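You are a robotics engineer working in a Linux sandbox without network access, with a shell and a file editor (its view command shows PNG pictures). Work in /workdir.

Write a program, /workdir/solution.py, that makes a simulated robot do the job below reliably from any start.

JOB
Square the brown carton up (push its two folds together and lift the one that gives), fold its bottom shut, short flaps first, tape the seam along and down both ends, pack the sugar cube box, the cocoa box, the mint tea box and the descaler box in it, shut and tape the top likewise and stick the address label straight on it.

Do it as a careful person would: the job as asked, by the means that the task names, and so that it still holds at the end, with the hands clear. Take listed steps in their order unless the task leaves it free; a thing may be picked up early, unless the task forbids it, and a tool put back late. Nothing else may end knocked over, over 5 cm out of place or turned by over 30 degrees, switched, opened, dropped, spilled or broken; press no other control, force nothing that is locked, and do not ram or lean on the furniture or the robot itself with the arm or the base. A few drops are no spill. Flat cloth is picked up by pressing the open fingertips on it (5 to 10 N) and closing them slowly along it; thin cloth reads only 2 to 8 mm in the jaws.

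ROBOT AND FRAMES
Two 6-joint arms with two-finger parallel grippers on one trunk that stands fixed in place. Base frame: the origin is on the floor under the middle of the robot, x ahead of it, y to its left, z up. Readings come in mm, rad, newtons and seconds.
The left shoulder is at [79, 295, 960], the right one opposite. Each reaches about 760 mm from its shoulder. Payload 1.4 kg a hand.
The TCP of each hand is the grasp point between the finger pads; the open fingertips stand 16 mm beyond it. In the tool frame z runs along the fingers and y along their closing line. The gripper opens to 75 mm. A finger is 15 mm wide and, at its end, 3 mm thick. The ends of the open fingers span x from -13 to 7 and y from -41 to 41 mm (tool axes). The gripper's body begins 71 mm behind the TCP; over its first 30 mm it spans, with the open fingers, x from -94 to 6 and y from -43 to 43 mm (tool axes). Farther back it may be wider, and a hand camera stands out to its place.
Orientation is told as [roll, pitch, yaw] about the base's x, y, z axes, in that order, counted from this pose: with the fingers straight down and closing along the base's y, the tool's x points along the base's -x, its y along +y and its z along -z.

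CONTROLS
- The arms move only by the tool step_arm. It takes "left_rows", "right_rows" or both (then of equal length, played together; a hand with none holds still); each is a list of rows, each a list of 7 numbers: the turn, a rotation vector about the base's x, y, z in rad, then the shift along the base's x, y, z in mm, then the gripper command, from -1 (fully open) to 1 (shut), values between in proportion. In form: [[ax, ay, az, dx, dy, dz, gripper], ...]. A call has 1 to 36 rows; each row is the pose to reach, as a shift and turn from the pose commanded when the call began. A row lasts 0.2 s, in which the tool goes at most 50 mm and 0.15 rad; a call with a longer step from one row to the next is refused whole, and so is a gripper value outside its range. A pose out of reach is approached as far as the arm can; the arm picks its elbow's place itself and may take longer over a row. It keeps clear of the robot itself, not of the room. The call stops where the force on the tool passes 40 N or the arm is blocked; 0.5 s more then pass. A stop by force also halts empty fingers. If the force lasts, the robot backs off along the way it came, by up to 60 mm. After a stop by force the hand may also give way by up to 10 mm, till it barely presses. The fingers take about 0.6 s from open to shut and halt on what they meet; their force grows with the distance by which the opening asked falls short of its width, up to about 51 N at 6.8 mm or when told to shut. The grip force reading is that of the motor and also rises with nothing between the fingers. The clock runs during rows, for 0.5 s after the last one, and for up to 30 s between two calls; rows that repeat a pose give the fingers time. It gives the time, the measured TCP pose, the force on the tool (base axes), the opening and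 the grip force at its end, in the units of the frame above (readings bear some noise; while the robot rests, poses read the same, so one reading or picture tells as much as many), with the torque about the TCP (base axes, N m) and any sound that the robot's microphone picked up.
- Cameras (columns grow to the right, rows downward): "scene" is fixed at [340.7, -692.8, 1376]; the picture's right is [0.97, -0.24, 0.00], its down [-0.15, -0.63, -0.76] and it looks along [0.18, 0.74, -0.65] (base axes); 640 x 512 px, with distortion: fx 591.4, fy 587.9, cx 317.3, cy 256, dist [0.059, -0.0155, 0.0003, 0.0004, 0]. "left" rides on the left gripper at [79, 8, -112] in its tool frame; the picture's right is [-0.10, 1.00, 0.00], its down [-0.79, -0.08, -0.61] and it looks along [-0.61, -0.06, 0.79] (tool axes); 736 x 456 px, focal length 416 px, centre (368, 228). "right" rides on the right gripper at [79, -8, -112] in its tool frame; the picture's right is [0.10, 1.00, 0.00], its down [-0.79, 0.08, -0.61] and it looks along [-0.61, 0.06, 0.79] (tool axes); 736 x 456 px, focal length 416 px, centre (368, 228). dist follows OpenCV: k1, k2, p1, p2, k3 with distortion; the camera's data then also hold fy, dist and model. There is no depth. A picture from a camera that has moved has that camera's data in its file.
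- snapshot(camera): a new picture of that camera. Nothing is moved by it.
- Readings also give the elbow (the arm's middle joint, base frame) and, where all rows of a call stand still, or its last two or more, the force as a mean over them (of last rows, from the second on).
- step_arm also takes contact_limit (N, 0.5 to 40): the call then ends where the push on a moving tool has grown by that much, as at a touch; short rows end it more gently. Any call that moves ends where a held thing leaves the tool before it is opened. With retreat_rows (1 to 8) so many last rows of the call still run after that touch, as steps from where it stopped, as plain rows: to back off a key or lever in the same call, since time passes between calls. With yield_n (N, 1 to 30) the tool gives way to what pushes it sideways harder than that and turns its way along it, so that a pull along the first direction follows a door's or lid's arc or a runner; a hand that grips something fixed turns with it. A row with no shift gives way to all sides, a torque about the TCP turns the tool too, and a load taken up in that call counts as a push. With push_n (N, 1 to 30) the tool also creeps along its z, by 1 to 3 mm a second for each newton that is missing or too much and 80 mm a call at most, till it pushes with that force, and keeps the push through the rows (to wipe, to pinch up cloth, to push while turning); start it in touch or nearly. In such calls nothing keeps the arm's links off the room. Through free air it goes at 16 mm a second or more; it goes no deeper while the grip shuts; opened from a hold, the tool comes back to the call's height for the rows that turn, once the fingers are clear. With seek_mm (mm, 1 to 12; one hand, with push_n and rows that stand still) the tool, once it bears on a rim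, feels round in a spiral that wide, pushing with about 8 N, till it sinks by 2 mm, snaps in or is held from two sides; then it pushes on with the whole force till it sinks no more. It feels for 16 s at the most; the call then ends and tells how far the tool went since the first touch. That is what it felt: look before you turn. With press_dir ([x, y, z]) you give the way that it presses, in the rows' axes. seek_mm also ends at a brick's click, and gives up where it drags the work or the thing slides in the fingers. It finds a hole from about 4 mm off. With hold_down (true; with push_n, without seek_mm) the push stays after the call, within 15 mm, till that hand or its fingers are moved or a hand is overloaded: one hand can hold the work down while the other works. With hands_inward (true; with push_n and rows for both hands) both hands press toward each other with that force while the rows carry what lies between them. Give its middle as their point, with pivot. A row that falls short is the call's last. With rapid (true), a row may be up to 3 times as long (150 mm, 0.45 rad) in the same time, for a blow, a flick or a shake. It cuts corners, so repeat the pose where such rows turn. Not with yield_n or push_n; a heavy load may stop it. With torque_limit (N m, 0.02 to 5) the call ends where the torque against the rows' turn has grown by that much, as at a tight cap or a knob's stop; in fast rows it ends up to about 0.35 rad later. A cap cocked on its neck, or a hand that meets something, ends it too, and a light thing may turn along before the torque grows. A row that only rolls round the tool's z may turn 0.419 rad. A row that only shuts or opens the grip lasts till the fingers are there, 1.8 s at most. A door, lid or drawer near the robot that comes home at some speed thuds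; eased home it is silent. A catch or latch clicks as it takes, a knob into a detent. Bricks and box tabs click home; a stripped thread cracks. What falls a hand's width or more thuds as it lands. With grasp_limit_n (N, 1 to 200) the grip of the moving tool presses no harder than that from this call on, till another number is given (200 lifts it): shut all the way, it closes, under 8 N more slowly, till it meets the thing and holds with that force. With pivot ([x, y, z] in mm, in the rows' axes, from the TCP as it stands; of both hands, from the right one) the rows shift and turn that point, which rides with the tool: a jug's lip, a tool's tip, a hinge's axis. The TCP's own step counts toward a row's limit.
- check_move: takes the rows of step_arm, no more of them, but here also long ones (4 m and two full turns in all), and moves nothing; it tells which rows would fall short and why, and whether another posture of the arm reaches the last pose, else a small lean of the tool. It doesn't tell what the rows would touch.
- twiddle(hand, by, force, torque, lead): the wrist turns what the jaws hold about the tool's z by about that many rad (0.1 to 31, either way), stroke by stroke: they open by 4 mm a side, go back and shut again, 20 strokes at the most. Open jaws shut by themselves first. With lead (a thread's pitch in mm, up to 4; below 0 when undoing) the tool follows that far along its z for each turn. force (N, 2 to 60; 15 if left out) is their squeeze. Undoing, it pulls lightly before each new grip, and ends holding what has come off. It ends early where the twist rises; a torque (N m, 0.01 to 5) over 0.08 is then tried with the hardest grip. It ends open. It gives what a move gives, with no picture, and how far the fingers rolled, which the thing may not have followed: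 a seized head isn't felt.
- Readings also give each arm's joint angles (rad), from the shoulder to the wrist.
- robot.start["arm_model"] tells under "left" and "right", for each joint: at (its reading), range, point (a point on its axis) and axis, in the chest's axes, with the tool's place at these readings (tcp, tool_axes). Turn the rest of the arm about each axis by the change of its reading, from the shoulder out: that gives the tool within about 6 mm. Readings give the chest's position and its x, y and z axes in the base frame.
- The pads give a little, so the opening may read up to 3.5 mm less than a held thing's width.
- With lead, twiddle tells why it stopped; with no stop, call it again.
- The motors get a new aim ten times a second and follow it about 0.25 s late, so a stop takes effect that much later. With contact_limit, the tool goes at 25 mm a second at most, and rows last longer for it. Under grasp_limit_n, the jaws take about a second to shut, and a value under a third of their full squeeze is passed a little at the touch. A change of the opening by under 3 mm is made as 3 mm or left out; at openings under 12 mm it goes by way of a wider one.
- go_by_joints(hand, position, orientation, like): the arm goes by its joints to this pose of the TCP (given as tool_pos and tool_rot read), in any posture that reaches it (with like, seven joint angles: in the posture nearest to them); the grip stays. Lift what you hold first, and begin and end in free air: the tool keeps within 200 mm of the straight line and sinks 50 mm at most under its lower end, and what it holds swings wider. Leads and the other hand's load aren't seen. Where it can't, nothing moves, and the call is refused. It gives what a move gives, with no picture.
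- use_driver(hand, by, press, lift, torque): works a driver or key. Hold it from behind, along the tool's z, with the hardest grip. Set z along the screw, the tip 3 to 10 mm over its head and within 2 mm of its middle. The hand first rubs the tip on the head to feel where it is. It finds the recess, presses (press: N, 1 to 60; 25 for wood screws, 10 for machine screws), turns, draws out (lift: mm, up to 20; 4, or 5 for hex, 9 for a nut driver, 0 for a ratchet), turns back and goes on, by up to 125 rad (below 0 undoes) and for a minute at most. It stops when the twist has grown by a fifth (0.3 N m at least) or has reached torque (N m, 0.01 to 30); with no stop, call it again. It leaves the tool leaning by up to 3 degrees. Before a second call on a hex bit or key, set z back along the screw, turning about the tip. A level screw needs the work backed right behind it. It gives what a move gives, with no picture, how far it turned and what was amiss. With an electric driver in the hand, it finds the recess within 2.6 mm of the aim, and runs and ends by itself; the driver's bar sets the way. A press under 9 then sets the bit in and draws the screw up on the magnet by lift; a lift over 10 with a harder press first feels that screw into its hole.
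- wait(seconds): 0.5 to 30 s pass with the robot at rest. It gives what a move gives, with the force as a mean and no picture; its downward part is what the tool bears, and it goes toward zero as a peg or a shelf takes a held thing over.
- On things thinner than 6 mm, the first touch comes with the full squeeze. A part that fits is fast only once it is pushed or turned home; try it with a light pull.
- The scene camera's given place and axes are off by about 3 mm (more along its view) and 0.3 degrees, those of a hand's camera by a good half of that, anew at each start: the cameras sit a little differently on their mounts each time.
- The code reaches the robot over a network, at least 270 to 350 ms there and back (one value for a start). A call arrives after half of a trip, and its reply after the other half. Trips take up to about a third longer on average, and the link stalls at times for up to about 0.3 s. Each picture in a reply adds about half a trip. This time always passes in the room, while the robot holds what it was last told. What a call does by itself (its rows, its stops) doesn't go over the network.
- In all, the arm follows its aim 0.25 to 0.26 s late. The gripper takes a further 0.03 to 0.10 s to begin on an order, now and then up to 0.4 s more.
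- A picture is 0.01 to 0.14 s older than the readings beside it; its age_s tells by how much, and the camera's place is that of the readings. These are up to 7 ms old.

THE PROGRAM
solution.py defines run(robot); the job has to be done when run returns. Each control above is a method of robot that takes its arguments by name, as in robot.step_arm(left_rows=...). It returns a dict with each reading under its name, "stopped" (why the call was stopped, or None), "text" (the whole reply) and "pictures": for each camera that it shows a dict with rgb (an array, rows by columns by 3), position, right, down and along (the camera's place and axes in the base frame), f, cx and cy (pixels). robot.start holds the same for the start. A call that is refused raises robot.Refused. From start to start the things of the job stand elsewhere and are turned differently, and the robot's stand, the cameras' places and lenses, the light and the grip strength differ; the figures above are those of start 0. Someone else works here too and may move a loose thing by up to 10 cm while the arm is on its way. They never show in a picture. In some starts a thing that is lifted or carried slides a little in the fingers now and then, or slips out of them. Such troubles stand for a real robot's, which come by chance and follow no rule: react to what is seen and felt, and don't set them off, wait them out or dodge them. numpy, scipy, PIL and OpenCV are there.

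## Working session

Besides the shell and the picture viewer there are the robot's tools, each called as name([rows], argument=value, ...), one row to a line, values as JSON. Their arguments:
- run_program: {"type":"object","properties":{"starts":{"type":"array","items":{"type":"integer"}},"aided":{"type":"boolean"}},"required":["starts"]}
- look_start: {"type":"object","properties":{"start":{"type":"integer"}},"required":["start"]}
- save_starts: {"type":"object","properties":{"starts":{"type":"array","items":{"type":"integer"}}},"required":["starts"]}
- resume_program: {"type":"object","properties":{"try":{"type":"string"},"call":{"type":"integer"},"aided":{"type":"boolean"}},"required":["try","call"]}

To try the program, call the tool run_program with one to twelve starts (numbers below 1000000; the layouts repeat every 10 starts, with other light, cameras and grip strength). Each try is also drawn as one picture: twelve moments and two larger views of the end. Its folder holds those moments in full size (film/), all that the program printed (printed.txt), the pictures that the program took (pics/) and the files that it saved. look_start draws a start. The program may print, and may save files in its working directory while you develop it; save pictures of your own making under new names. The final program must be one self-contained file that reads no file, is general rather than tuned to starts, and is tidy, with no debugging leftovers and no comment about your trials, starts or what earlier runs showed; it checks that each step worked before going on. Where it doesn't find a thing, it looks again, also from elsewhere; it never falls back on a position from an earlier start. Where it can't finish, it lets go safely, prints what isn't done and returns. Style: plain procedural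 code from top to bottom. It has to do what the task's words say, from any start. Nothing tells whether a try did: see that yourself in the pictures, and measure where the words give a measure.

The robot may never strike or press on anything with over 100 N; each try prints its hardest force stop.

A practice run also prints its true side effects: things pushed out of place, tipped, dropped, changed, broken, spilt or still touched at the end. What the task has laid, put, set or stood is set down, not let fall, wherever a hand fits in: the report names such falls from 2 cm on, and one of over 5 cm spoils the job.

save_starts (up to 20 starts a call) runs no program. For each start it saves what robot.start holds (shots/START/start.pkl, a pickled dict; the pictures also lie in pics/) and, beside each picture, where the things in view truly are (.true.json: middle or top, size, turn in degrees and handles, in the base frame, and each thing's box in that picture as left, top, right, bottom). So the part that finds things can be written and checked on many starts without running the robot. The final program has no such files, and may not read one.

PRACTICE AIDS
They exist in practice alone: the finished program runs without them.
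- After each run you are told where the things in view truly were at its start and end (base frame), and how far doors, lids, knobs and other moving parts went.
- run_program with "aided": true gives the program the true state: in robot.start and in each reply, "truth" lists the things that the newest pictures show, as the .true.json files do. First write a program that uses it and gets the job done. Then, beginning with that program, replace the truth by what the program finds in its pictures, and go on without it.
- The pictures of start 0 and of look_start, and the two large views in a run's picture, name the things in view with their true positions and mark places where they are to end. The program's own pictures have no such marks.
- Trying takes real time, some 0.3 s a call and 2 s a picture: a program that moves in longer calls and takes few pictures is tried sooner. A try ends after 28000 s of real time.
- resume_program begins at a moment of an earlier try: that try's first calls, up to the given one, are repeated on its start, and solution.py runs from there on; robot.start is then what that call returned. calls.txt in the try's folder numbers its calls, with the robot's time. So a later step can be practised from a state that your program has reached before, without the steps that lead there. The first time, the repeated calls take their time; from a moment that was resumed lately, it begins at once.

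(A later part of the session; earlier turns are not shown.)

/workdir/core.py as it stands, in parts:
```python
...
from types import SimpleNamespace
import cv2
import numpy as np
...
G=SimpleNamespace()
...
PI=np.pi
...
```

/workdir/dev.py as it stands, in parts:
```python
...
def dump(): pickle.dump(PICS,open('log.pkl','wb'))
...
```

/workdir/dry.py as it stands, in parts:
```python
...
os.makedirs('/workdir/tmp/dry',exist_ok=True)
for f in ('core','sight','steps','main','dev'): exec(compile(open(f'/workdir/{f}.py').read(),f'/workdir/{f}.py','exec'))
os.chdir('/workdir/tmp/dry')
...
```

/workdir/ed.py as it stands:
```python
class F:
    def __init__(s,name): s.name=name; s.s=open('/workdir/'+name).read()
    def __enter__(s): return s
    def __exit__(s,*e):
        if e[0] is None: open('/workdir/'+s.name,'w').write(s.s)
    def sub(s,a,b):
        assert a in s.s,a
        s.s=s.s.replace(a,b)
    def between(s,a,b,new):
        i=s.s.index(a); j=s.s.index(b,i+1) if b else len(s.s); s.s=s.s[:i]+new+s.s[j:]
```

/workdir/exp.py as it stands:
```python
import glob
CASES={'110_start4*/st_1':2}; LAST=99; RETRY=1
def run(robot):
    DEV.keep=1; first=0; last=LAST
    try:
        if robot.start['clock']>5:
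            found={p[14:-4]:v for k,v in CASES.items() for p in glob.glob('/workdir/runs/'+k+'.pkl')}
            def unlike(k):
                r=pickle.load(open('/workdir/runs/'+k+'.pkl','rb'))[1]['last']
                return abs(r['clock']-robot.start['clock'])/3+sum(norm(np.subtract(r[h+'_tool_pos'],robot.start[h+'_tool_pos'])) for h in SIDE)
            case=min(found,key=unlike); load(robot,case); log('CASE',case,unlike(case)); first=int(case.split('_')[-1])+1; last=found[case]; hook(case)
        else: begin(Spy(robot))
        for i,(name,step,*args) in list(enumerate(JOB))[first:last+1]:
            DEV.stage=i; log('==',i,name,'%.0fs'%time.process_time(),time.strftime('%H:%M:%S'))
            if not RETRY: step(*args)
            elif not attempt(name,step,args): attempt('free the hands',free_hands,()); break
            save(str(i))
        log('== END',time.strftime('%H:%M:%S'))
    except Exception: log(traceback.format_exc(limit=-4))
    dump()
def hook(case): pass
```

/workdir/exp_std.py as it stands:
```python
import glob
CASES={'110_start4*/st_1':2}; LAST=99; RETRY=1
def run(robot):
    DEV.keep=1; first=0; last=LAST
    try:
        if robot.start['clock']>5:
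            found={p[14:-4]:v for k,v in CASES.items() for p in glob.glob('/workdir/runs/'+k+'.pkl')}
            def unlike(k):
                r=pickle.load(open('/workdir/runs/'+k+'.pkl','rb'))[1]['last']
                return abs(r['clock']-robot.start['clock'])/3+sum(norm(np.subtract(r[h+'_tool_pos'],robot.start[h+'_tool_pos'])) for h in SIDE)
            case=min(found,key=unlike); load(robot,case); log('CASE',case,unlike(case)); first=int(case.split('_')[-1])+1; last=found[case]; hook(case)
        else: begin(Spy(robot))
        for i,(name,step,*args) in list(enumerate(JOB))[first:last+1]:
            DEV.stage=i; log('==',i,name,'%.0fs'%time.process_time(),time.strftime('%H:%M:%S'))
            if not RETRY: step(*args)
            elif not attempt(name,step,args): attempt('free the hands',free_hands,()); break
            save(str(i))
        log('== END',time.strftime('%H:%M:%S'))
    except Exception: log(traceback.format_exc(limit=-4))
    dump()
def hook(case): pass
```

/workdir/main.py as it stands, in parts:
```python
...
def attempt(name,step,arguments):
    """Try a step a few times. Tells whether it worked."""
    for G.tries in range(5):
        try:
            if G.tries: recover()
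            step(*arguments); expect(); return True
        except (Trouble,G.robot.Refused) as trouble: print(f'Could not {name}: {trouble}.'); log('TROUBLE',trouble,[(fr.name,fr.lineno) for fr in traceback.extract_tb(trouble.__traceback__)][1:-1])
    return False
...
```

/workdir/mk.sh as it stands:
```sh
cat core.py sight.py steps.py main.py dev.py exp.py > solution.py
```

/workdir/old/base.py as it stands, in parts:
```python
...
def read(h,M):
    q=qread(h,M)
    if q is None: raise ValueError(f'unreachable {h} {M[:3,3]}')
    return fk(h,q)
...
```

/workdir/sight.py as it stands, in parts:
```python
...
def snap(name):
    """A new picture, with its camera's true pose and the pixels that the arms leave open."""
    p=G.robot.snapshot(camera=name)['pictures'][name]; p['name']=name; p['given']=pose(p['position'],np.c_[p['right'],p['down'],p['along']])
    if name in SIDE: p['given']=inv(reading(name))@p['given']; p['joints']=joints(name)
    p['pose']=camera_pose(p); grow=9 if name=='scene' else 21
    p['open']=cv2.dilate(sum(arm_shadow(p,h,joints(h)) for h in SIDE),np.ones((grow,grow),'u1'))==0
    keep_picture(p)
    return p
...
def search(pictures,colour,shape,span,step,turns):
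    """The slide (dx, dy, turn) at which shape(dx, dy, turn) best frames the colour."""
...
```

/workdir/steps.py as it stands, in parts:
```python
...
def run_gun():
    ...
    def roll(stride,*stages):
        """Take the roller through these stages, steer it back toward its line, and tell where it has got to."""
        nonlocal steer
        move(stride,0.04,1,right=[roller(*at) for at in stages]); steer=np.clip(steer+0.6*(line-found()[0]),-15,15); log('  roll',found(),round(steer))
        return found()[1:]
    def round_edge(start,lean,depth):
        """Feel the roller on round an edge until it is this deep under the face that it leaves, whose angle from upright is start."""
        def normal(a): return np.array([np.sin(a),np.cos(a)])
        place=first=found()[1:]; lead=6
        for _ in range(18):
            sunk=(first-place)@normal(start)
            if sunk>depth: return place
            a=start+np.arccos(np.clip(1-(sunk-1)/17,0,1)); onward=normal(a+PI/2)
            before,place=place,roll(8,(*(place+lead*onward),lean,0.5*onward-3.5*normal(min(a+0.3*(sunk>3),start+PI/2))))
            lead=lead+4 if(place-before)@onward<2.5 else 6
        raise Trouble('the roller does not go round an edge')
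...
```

```bash
cd /workdir; python3 --version; python3 -c "import black" 2>&1 | tail -1; python3 -c "import pyflakes" 2>&1 | tail -1; cat > build.py <<'E'
"""core + sight + steps + main -> final.py, without the development hooks and laid out in the usual way."""
import ast,io,re,sys,tokenize
WIDTH=120
src=''.join(open(f'/workdir/{f}.py').read() for f in('core','sight','steps','main'))
src=re.sub(r'(?m)^( *)(#.*)$',lambda m: f'{m[1]}COMMENT({m[2]!r})',src)
def is_call(n,*names): return isinstance(n,ast.Expr) and isinstance(n.value,ast.Call) and isinstance(n.value.func,ast.Name) and n.value.func.id in names
def is_dev(n):
    if is_call(n,'log','compare','keep_picture'): return True
    if isinstance(n,(ast.Assign,ast.AugAssign)): return ast.unparse(n).startswith('DEV.')
    return isinstance(n,ast.If) and not n.orelse and all(map(is_dev,n.body))
def strip(n):
    for field in('body','orelse','handlers'):
        part=getattr(n,field,None)
        if isinstance(part,list):
            part[:]=[c for c in part if not is_dev(c)]
            for c in part: strip(c)
tree=ast.parse(src); strip(tree)
def tokens(s):
    out=[]
    for m in re.finditer(r"""f?'(?:[^'\\]|\\.)*'|f?"(?:[^"\\]|\\.)*"|\d+\.?\d*(?:e[-+]\d+)?|\w+|\*\*|[<>=!]=|//|\S""",s): out.append((m[0],m.start(),m.end()))
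    return out
def top(s):
    """Tokens outside all brackets, and the spans of the outermost brackets."""
    flat=[]; spans=[]; d=0
    for t,a,b in tokens(s):
        if t in'([{' :
            if d==0: first=a
            d+=1
        elif t in')]}':
            d-=1
            if d==0: spans.append((first,a))
        elif d==0: flat.append((t,a,b))
    return flat,spans
def cuts(s):
    """Places where a bracketed text may be cut, of the loosest binding kind that it has, and whether they are commas."""
    flat,_=top(s); words=[t for t,_,_ in flat]
    if 'for' in words:
        k=words.index('for'); return [a for t,a,b in flat[k:] if t in('for','if')],False
    commas=[]; lam=False
    for t,a,b in flat:
        if t=='lambda': lam=True
        elif t==':': lam=False
        elif t==',' and not lam: commas.append(b)
    if commas: return commas,True
    for kind in(('if','else'),('or',),('and',),('<','>','<=','>=','==','!='),('|','&'),('+','-'),('*','/','@')):
        at=[a for t,a,b in flat if t in kind and s[a-1:a]==' ' and s[b:b+1]==' ']
        if at: return at,False
    return [],False
def inner(s,pad,end=''):
    """Lines for the text between brackets."""
    if len(pad+s+end)<=WIDTH: return [pad+s+end]
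    at,commas=cuts(s)
    if not at: return bracket(s+end,pad)
    parts=[s[a:b].strip() for a,b in zip([0]+at,at+[len(s)])]; parts[-1]+=end or ','*(commas and not parts[-1].endswith(','))
    if commas and max(map(len,parts))<=22:
        lines=[pad+parts[0]]
        for p in parts[1:]:
            if len(lines[-1])+1+len(p)<=WIDTH: lines[-1]+=' '+p
            else: lines.append(pad+p)
        return lines
    return [l for p in parts for l in([pad+p] if len(pad+p)<=WIDTH else inner(p[:-1],pad,',') if p.endswith(',') else inner(p,pad))]
def bracket(s,pad):
    """Open the bracket that holds most."""
    spans=[(a,b) for a,b in top(s)[1] if b>a+1]; options=[]
    for a,b in spans:
        body=s[a+1:b]; head,tail=pad+s[:a+1],pad+s[b:]
        if s[a]=='(' and body[0] in'([{' and top(body)[1]==[(0,len(body)-1)] and body[0]!='(' and len(pad+body)+4>WIDTH: head+=body[0]; tail=pad+body[-1]+s[b:]; body=body[1:-1]
        lines=[head]+inner(body,pad+'    ')+[tail]; options.append((sum(max(0,len(l)-WIDTH) for l in lines),-len(body),lines))
    return min(options)[2] if options else [pad+s]
def line(pad,head,value,tail=''):
    """A statement made of a head, an expression and a tail."""
    if len(pad+head+value+tail)<=WIDTH: return [pad+head+value+tail]
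    if head and cuts(value)[0]:
        wrapped=[pad+head+'(']+inner(value,pad+'    ')+[pad+')'+tail]; other=bracket(head+value+tail,pad)
        fits=max(map(len,other))<=WIDTH and len(other[-1].strip())<12 and len(pad+'    '+value)>WIDTH and not cuts(value)[1] and len(other)<len(wrapped)
        return other if fits else wrapped
    return bracket(head+value+tail,pad)
def text(n):
    s=ast.unparse(n)
    if isinstance(n,ast.Tuple) and len(n.elts)>1: s=s[1:-1]
    return s
def tidy(s):
    """Drop brackets that the unparser adds."""
    for _ in range(20):
        want=ast.dump(ast.parse(s,mode='eval')); stack=[]; pairs=[]; toks=tokens(s)
        for k,(t,a,b) in enumerate(toks):
            if t=='(': stack.append(k)
            elif t==')': pairs.append((stack.pop(),k))
        for i,j in pairs:
            before=toks[i-1][0] if i else ''; body=s[toks[i][2]:toks[j][1]]
            if not(before=='(' and toks[j+1][0]==')' or before in('and','or','for') or body.startswith('not ')): continue
            if before=='or' and ' and ' in body: continue
            new=s[:toks[i][1]]+body+s[toks[j][2]:]
            try: same=ast.dump(ast.parse(new,mode='eval'))==want
            except SyntaxError: same=False
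            if same: s=new; break
        else: break
    return s.replace('lambda :','lambda:')
def expr(n): return tidy(text(n)) if not isinstance(n,(ast.Yield,ast.YieldFrom,ast.Starred)) and not(isinstance(n,ast.Tuple) and any(isinstance(e,ast.Starred) for e in n.elts)) else text(n)
def wrap_words(words,first,rest):
    lines=[first]
    for w in words.split():
        if len(lines[-1])+len(w)+1>WIDTH: lines.append(rest)
        lines[-1]+=('' if lines[-1] in(first,rest) else ' ')+w
    return lines
def docstring(s,pad):
    if '\n' not in s and len(pad+s)+6<=WIDTH: return [f'{pad}"""{s}"""']
    out=[]
    for k,para in enumerate(re.split(r'\n\s*\n',s.strip())): out+=['']*(k>0)+wrap_words(para,pad+'"""'*(k==0),pad)
    return out+[pad+'"""']
def suite(body,pad):
    out=[]; last=None
    for k,n in enumerate(body):
        kind='def' if isinstance(n,(ast.FunctionDef,ast.ClassDef)) else 'import' if isinstance(n,(ast.Import,ast.ImportFrom)) else 'other'
        if is_call(n,'COMMENT'): kind='section' if n.value.args[0].value.startswith('####') else 'comment'
        doc=k==0 and isinstance(n,ast.Expr) and isinstance(n.value,ast.Constant)
        if doc: kind='doc'
        if last and last!='comment':
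            if not pad: gap=2 if 'def' in(kind,last) or kind=='section' else 1 if last in('section','doc') or(last=='import')!=(kind=='import') else 0
            else: gap=int('def' in(kind,last))
            if kind=='import' and last=='import' and ast.unparse(n)=='import cv2': gap=1
            out+=['']*gap
        out+=docstring(n.value.value,pad) if doc else statement(n,pad); last=kind
    return out
def statement(n,pad):
    deeper=pad+'    '
    if is_call(n,'COMMENT'):
        s=n.value.args[0].value
        return [f'# ==== {s[5:]} '.ljust(WIDTH,'=')] if s.startswith('####') else wrap_words(s[2:],pad+'# ',pad+'# ')
    if isinstance(n,ast.FunctionDef): return [pad+'@'+expr(d) for d in n.decorator_list]+line(pad,'',f'def {n.name}({ast.unparse(n.args)}):')+suite(n.body,deeper)
    if isinstance(n,ast.ClassDef): return [f'{pad}class {n.name}({", ".join(map(expr,n.bases))}):']+suite(n.body,deeper)
    if isinstance(n,(ast.If,ast.For,ast.While)):
        out=line(pad,f'for {text(n.target)} in ',ast.unparse(n.iter) if isinstance(n.iter,ast.Tuple) else expr(n.iter),':') if isinstance(n,ast.For) else line(pad,'if ' if isinstance(n,ast.If) else 'while ',expr(n.test),':')
        out+=suite(n.body,deeper)
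        if isinstance(n,ast.If) and len(n.orelse)==1 and isinstance(n.orelse[0],ast.If):
            rest=statement(n.orelse[0],pad); return out+[pad+'el'+rest[0].lstrip()]+rest[1:]
        return out+([pad+'else:']+suite(n.orelse,deeper) if n.orelse else [])
    if isinstance(n,ast.Try):
        out=[pad+'try:']+suite(n.body,deeper)
        for h in n.handlers: out+=[f'{pad}except {ast.unparse(h.type)}{" as "+h.name if h.name else ""}:']+suite(h.body,deeper)
        assert not n.orelse and not n.finalbody; return out
    if isinstance(n,ast.Assign): return line(pad,''.join(text(t)+' = ' for t in n.targets),expr(n.value))
    if isinstance(n,ast.AugAssign): return line(pad,ast.unparse(n).partition('= ')[0]+'= ',expr(n.value))
    if isinstance(n,ast.Return) and n.value: return line(pad,'return ',expr(n.value))
    if isinstance(n,ast.Expr) and isinstance(n.value,(ast.Yield,ast.YieldFrom)): return line(pad,'yield '+'from '*isinstance(n.value,ast.YieldFrom),expr(n.value.value))
    if isinstance(n,ast.Expr): return line(pad,'',expr(n.value))
    return line(pad,'',ast.unparse(n))
out='\n'.join(suite(tree.body,''))+'\n'
def bare(t):
    for n in ast.walk(t):
        for field in('body','orelse'):
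            part=getattr(n,field,None)
            if isinstance(part,list): part[:]=[c for c in part if not is_call(c,'COMMENT') and not(isinstance(c,ast.Expr) and isinstance(c.value,ast.Constant))]
    return ast.dump(t)
open('/workdir/final.py','w').write(out)
assert bare(ast.parse(out))==bare(tree),'the layout changed the program'
assert not re.search(r'\bDEV\b|\blog\((?!balanced)|traceback|open\(',out.replace('np.log','')),re.search(r'.*(\bDEV\b|[^.]\blog\(|traceback|open\().*',out)[0]
print(len(out.split('\n')),'lines; too long:',[k+1 for k,l in enumerate(out.split('\n')) if len(l)>WIDTH])
E
python3 build.py && sed -n 1,60p final.py && grep -n "def run_gun" -A50 final.py
```

```text
Python 3.13.15
ModuleNotFoundError: No module named 'black'
ModuleNotFoundError: No module named 'pyflakes'Traceback (most recent call last):
  File "/workdir/build.py", line 148, in <module>
    out='\n'.join(suite(tree.body,''))+'\n'
                  ~~~~~^^^^^^^^^^^^^^
  File "/workdir/build.py", line 123, in suite
    out+=docstring(n.value.value,pad) if doc else statement(n,pad); last=kind
                                                  ~~~~~~~~~^^^^^^^
  File "/workdir/build.py", line 130, in statement
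    if isinstance(n,ast.FunctionDef): return [pad+'@'+expr(d) for d in n.decorator_list]+line(pad,'',f'def {n.name}({ast.unparse(n.args)}):')+suite(n.body,deeper)
                                                                                                                                              ~~~~~^^^^^^^^^^^^^^^
  File "/workdir/build.py", line 123, in suite
    out+=docstring(n.value.value,pad) if doc else statement(n,pad); last=kind
                                                  ~~~~~~~~~^^^^^^^
  File "/workdir/build.py", line 142, in statement
    if isinstance(n,ast.Assign): return line(pad,''.join(text(t)+' = ' for t in n.targets),expr(n.value))
                                        ~~~~^^^^^^^^^^^^^^^^^^^^^^^^^^^^^^^^^^^^^^^^^^^^^^^^^^^^^^^^^^^^^
  File "/workdir/build.py", line 77, in line
    return bracket(head+value+tail,pad)
  File "/workdir/build.py", line 68, in bracket
    lines=[head]+inner(body,pad+'    ')+[tail]; options.append((sum(max(0,len(l)-WIDTH) for l in lines),-len(body),lines))
                 ~~~~~^^^^^^^^^^^^^^^^^
  File "/workdir/build.py", line 61, in inner
    return [l for p in parts for l in([pad+p] if len(pad+p)<=WIDTH else inner(p[:-1],pad,',') if p.endswith(',') else inner(p,pad))]
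                                                                                                                      ~~~~~^^^^^^^
  File "/workdir/build.py", line 61, in inner
    return [l for p in parts for l in([pad+p] if len(pad+p)<=WIDTH else inner(p[:-1],pad,',') if p.endswith(',') else inner(p,pad))]
                                                                                                                      ~~~~~^^^^^^^
  File "/workdir/build.py", line 61, in inner
    return [l for p in parts for l in([pad+p] if len(pad+p)<=WIDTH else inner(p[:-1],pad,',') if p.endswith(',') else inner(p,pad))]
                                                                                                                      ~~~~~^^^^^^^
  [Previous line repeated 985 more times]
  File "/workdir/build.py", line 52, in inner
    at,commas=cuts(s)
              ~~~~^^^
  File "/workdir/build.py", line 36, in cuts
    flat,_=top(s); words=[t for t,_,_ in flat]
           ~~~^^^
  File "/workdir/build.py", line 25, in top
    for t,a,b in tokens(s):
                 ~~~~~~^^^
  File "/workdir/build.py", line 20, in tokens
    for m in re.finditer(r"""f?'(?:[^'\\]|\\.)*'|f?"(?:[^"\\]|\\.)*"|\d+\.?\d*(?:e[-+]\d+)?|\w+|\*\*|[<>=!]=|//|\S""",s): out.append((m[0],m.start(),m.end()))
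             ~~~~~~~~~~~^^^^^^^^^^^^^^^^^^^^^^^^^^^^^^^^^^^^^^^^^^^^^^^^^^^^^^^^^^^^^^^^^^^^^^^^^^^^^^^^^^^^^^^^^^^^^^^^
    return _compile(pattern, flags).finditer(string)
           ~~~~~~~~^^^^^^^^^^^^^^^^
RecursionError: maximum recursion depth exceeded
```

```bash
cd /workdir; python3 - <<'E'
from ed import F
with F('build.py') as f:
    f.sub("""        k=words.index('for'); return [a for t,a,b in flat[k:] if t in('for','if')],False
""","""        k=words.index('for'); return [a for t,a,b in flat[k:] if t in('for','if') and a],False
""")
    f.sub("""def tokens(s):""","""def tokens(s):""")
    f.sub("""    if not at: return bracket(s+end,pad)""","""    at=[a for a in at if 0<a<len(s)]
    if not at: return bracket(s+end,pad)""")
E
python3 build.py 2>&1 | tail -5; sed -n 1,40p final.py; grep -n "def run_gun" -A50 final.py
```

```text
2917 lines; too long: []
"""Make up the brown carton, pack the four boxes in it, tape it shut and label it.

Lengths are in mm, angles in rad and forces in N. Poses are 4 x 4 matrices in the base frame.
"""

from functools import lru_cache
from itertools import product
from types import SimpleNamespace

import cv2
import numpy as np
from scipy.optimize import least_squares
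from scipy.sparse.csgraph import dijkstra
from scipy.spatial import ConvexHull
from scipy.spatial.distance import cdist
from scipy.spatial.transform import Rotation

# All that the program knows of the robot and of the things on the table.
G = SimpleNamespace()


class Trouble(Exception):
    """A step has not gone as it should."""


def require(condition, complaint):
    if not condition:
        raise Trouble(complaint)


# ==== Geometry ========================================================================================================

PI = np.pi
EX, EY, EZ = np.eye(3)
TABLE = 750.0
CORNERS = np.array(list(product((0.0, 1.0), repeat=3)))
rad = np.radians
norm = np.linalg.norm


2435:def run_gun():
2436-    """Hold the long flaps down, run the gun up one end, along the seam and down the other end, and cut."""
2437-    M = middle()
2438-    grasp = G.held['right'].grasp
2439-    push = 5
2440-    down = 8
2441-    tail = 6
2442-    line = steer = 0.0
2443-
2444-    def roller(*at):
2445-        return roller_pose(shift(M, M[:3, 0] * (line + steer)), grasp, *at)
2446-
2447-    def found():
2448-        return ap(inv(M) @ here('right'), inv(grasp)[:3, 3])
2449-
2450-    def roll(stride, *stages):
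2451-        """Take the roller through these stages, steer it back toward its line, and tell where it has got to."""
2452-        nonlocal steer
2453-        move(stride, 0.04, 1, right=[roller(*at) for at in stages])
2454-        steer = np.clip(steer + 0.6 * (line - found()[0]), -15, 15)
2455-        return found()[1:]
2456-
2457-    def round_edge(start, lean, depth):
2458-        """Feel the roller on round an edge until it is this deep under the face that it leaves, whose angle from
2459-        upright is start.
2460-        """
2461-
2462-        def normal(a):
2463-            return np.array([np.sin(a), np.cos(a)])
2464-
2465-        place = first = found()[1:]
2466-        lead = 6
2467-        for _ in range(18):
2468-            sunk = (first - place) @ normal(start)
2469-            if sunk > depth:
2470-                return place
2471-            a = start + np.arccos(np.clip(1 - (sunk - 1) / 17, 0, 1))
2472-            onward = normal(a + PI / 2)
2473-            before, place = (
2474-                place,
2475-                roll(
2476-                    8,
2477-                    (
2478-                        *place + lead * onward,
2479-                        lean,
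2480-                        0.5 * onward - 3.5 * normal(min(a + 0.3 * (sunk > 3), start + PI / 2)),
2481-                    ),
2482-                ),
2483-            )
2484-            lead = lead + 4 if (place - before) @ onward < 2.5 else 6
2485-        raise Trouble('the roller does not go round an edge')
```

View /workdir/runs/153_start85/film.png

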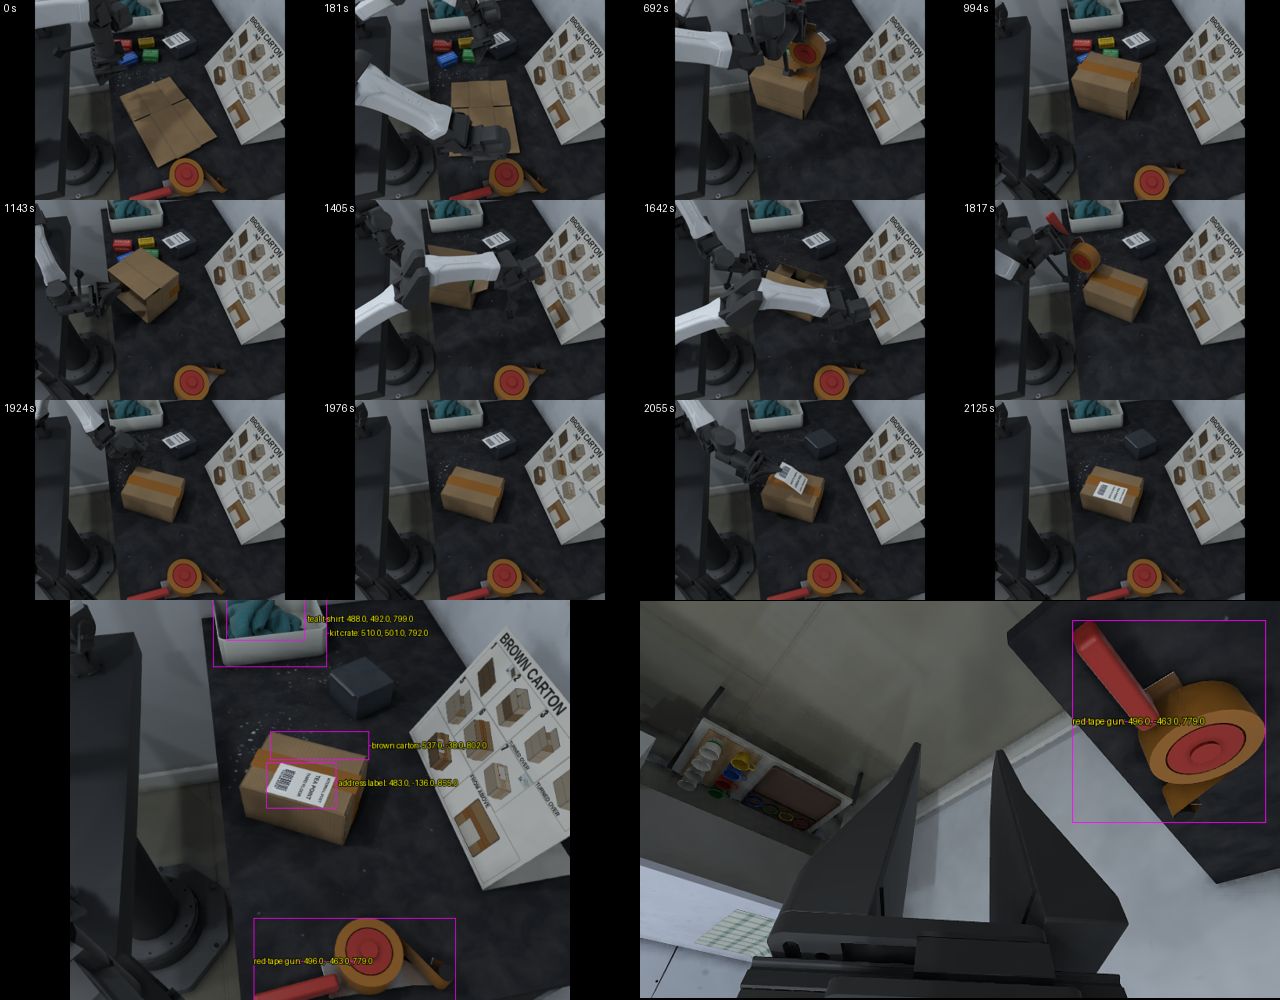

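```bash
cd /workdir; python3 - <<'E'
from ed import F
with F('main.py') as f:
    f.sub("except (Trouble,G.robot.Refused) as trouble:","except Exception as trouble:")
    f.sub('''"""Try a step a few times. Tells whether it worked."""''','''"""Try a step a few times, whatever it is that goes wrong. Tells whether it worked."""''')
with F('steps.py') as f:
    f.sub("            before,place=place,roll(8,(*(place+lead*onward),lean,0.5*onward-3.5*normal(min(a+0.3*(sunk>3),start+PI/2))))",
          "            force=0.5*onward-3.5*normal(min(a+0.3*(sunk>3),start+PI/2)); before=place; place=roll(8,(*(place+lead*onward),lean,force))")
E
python3 build.py; cp exp_std.py exp.py; sh mk.sh
```

```text
2909 lines; too long: []
```

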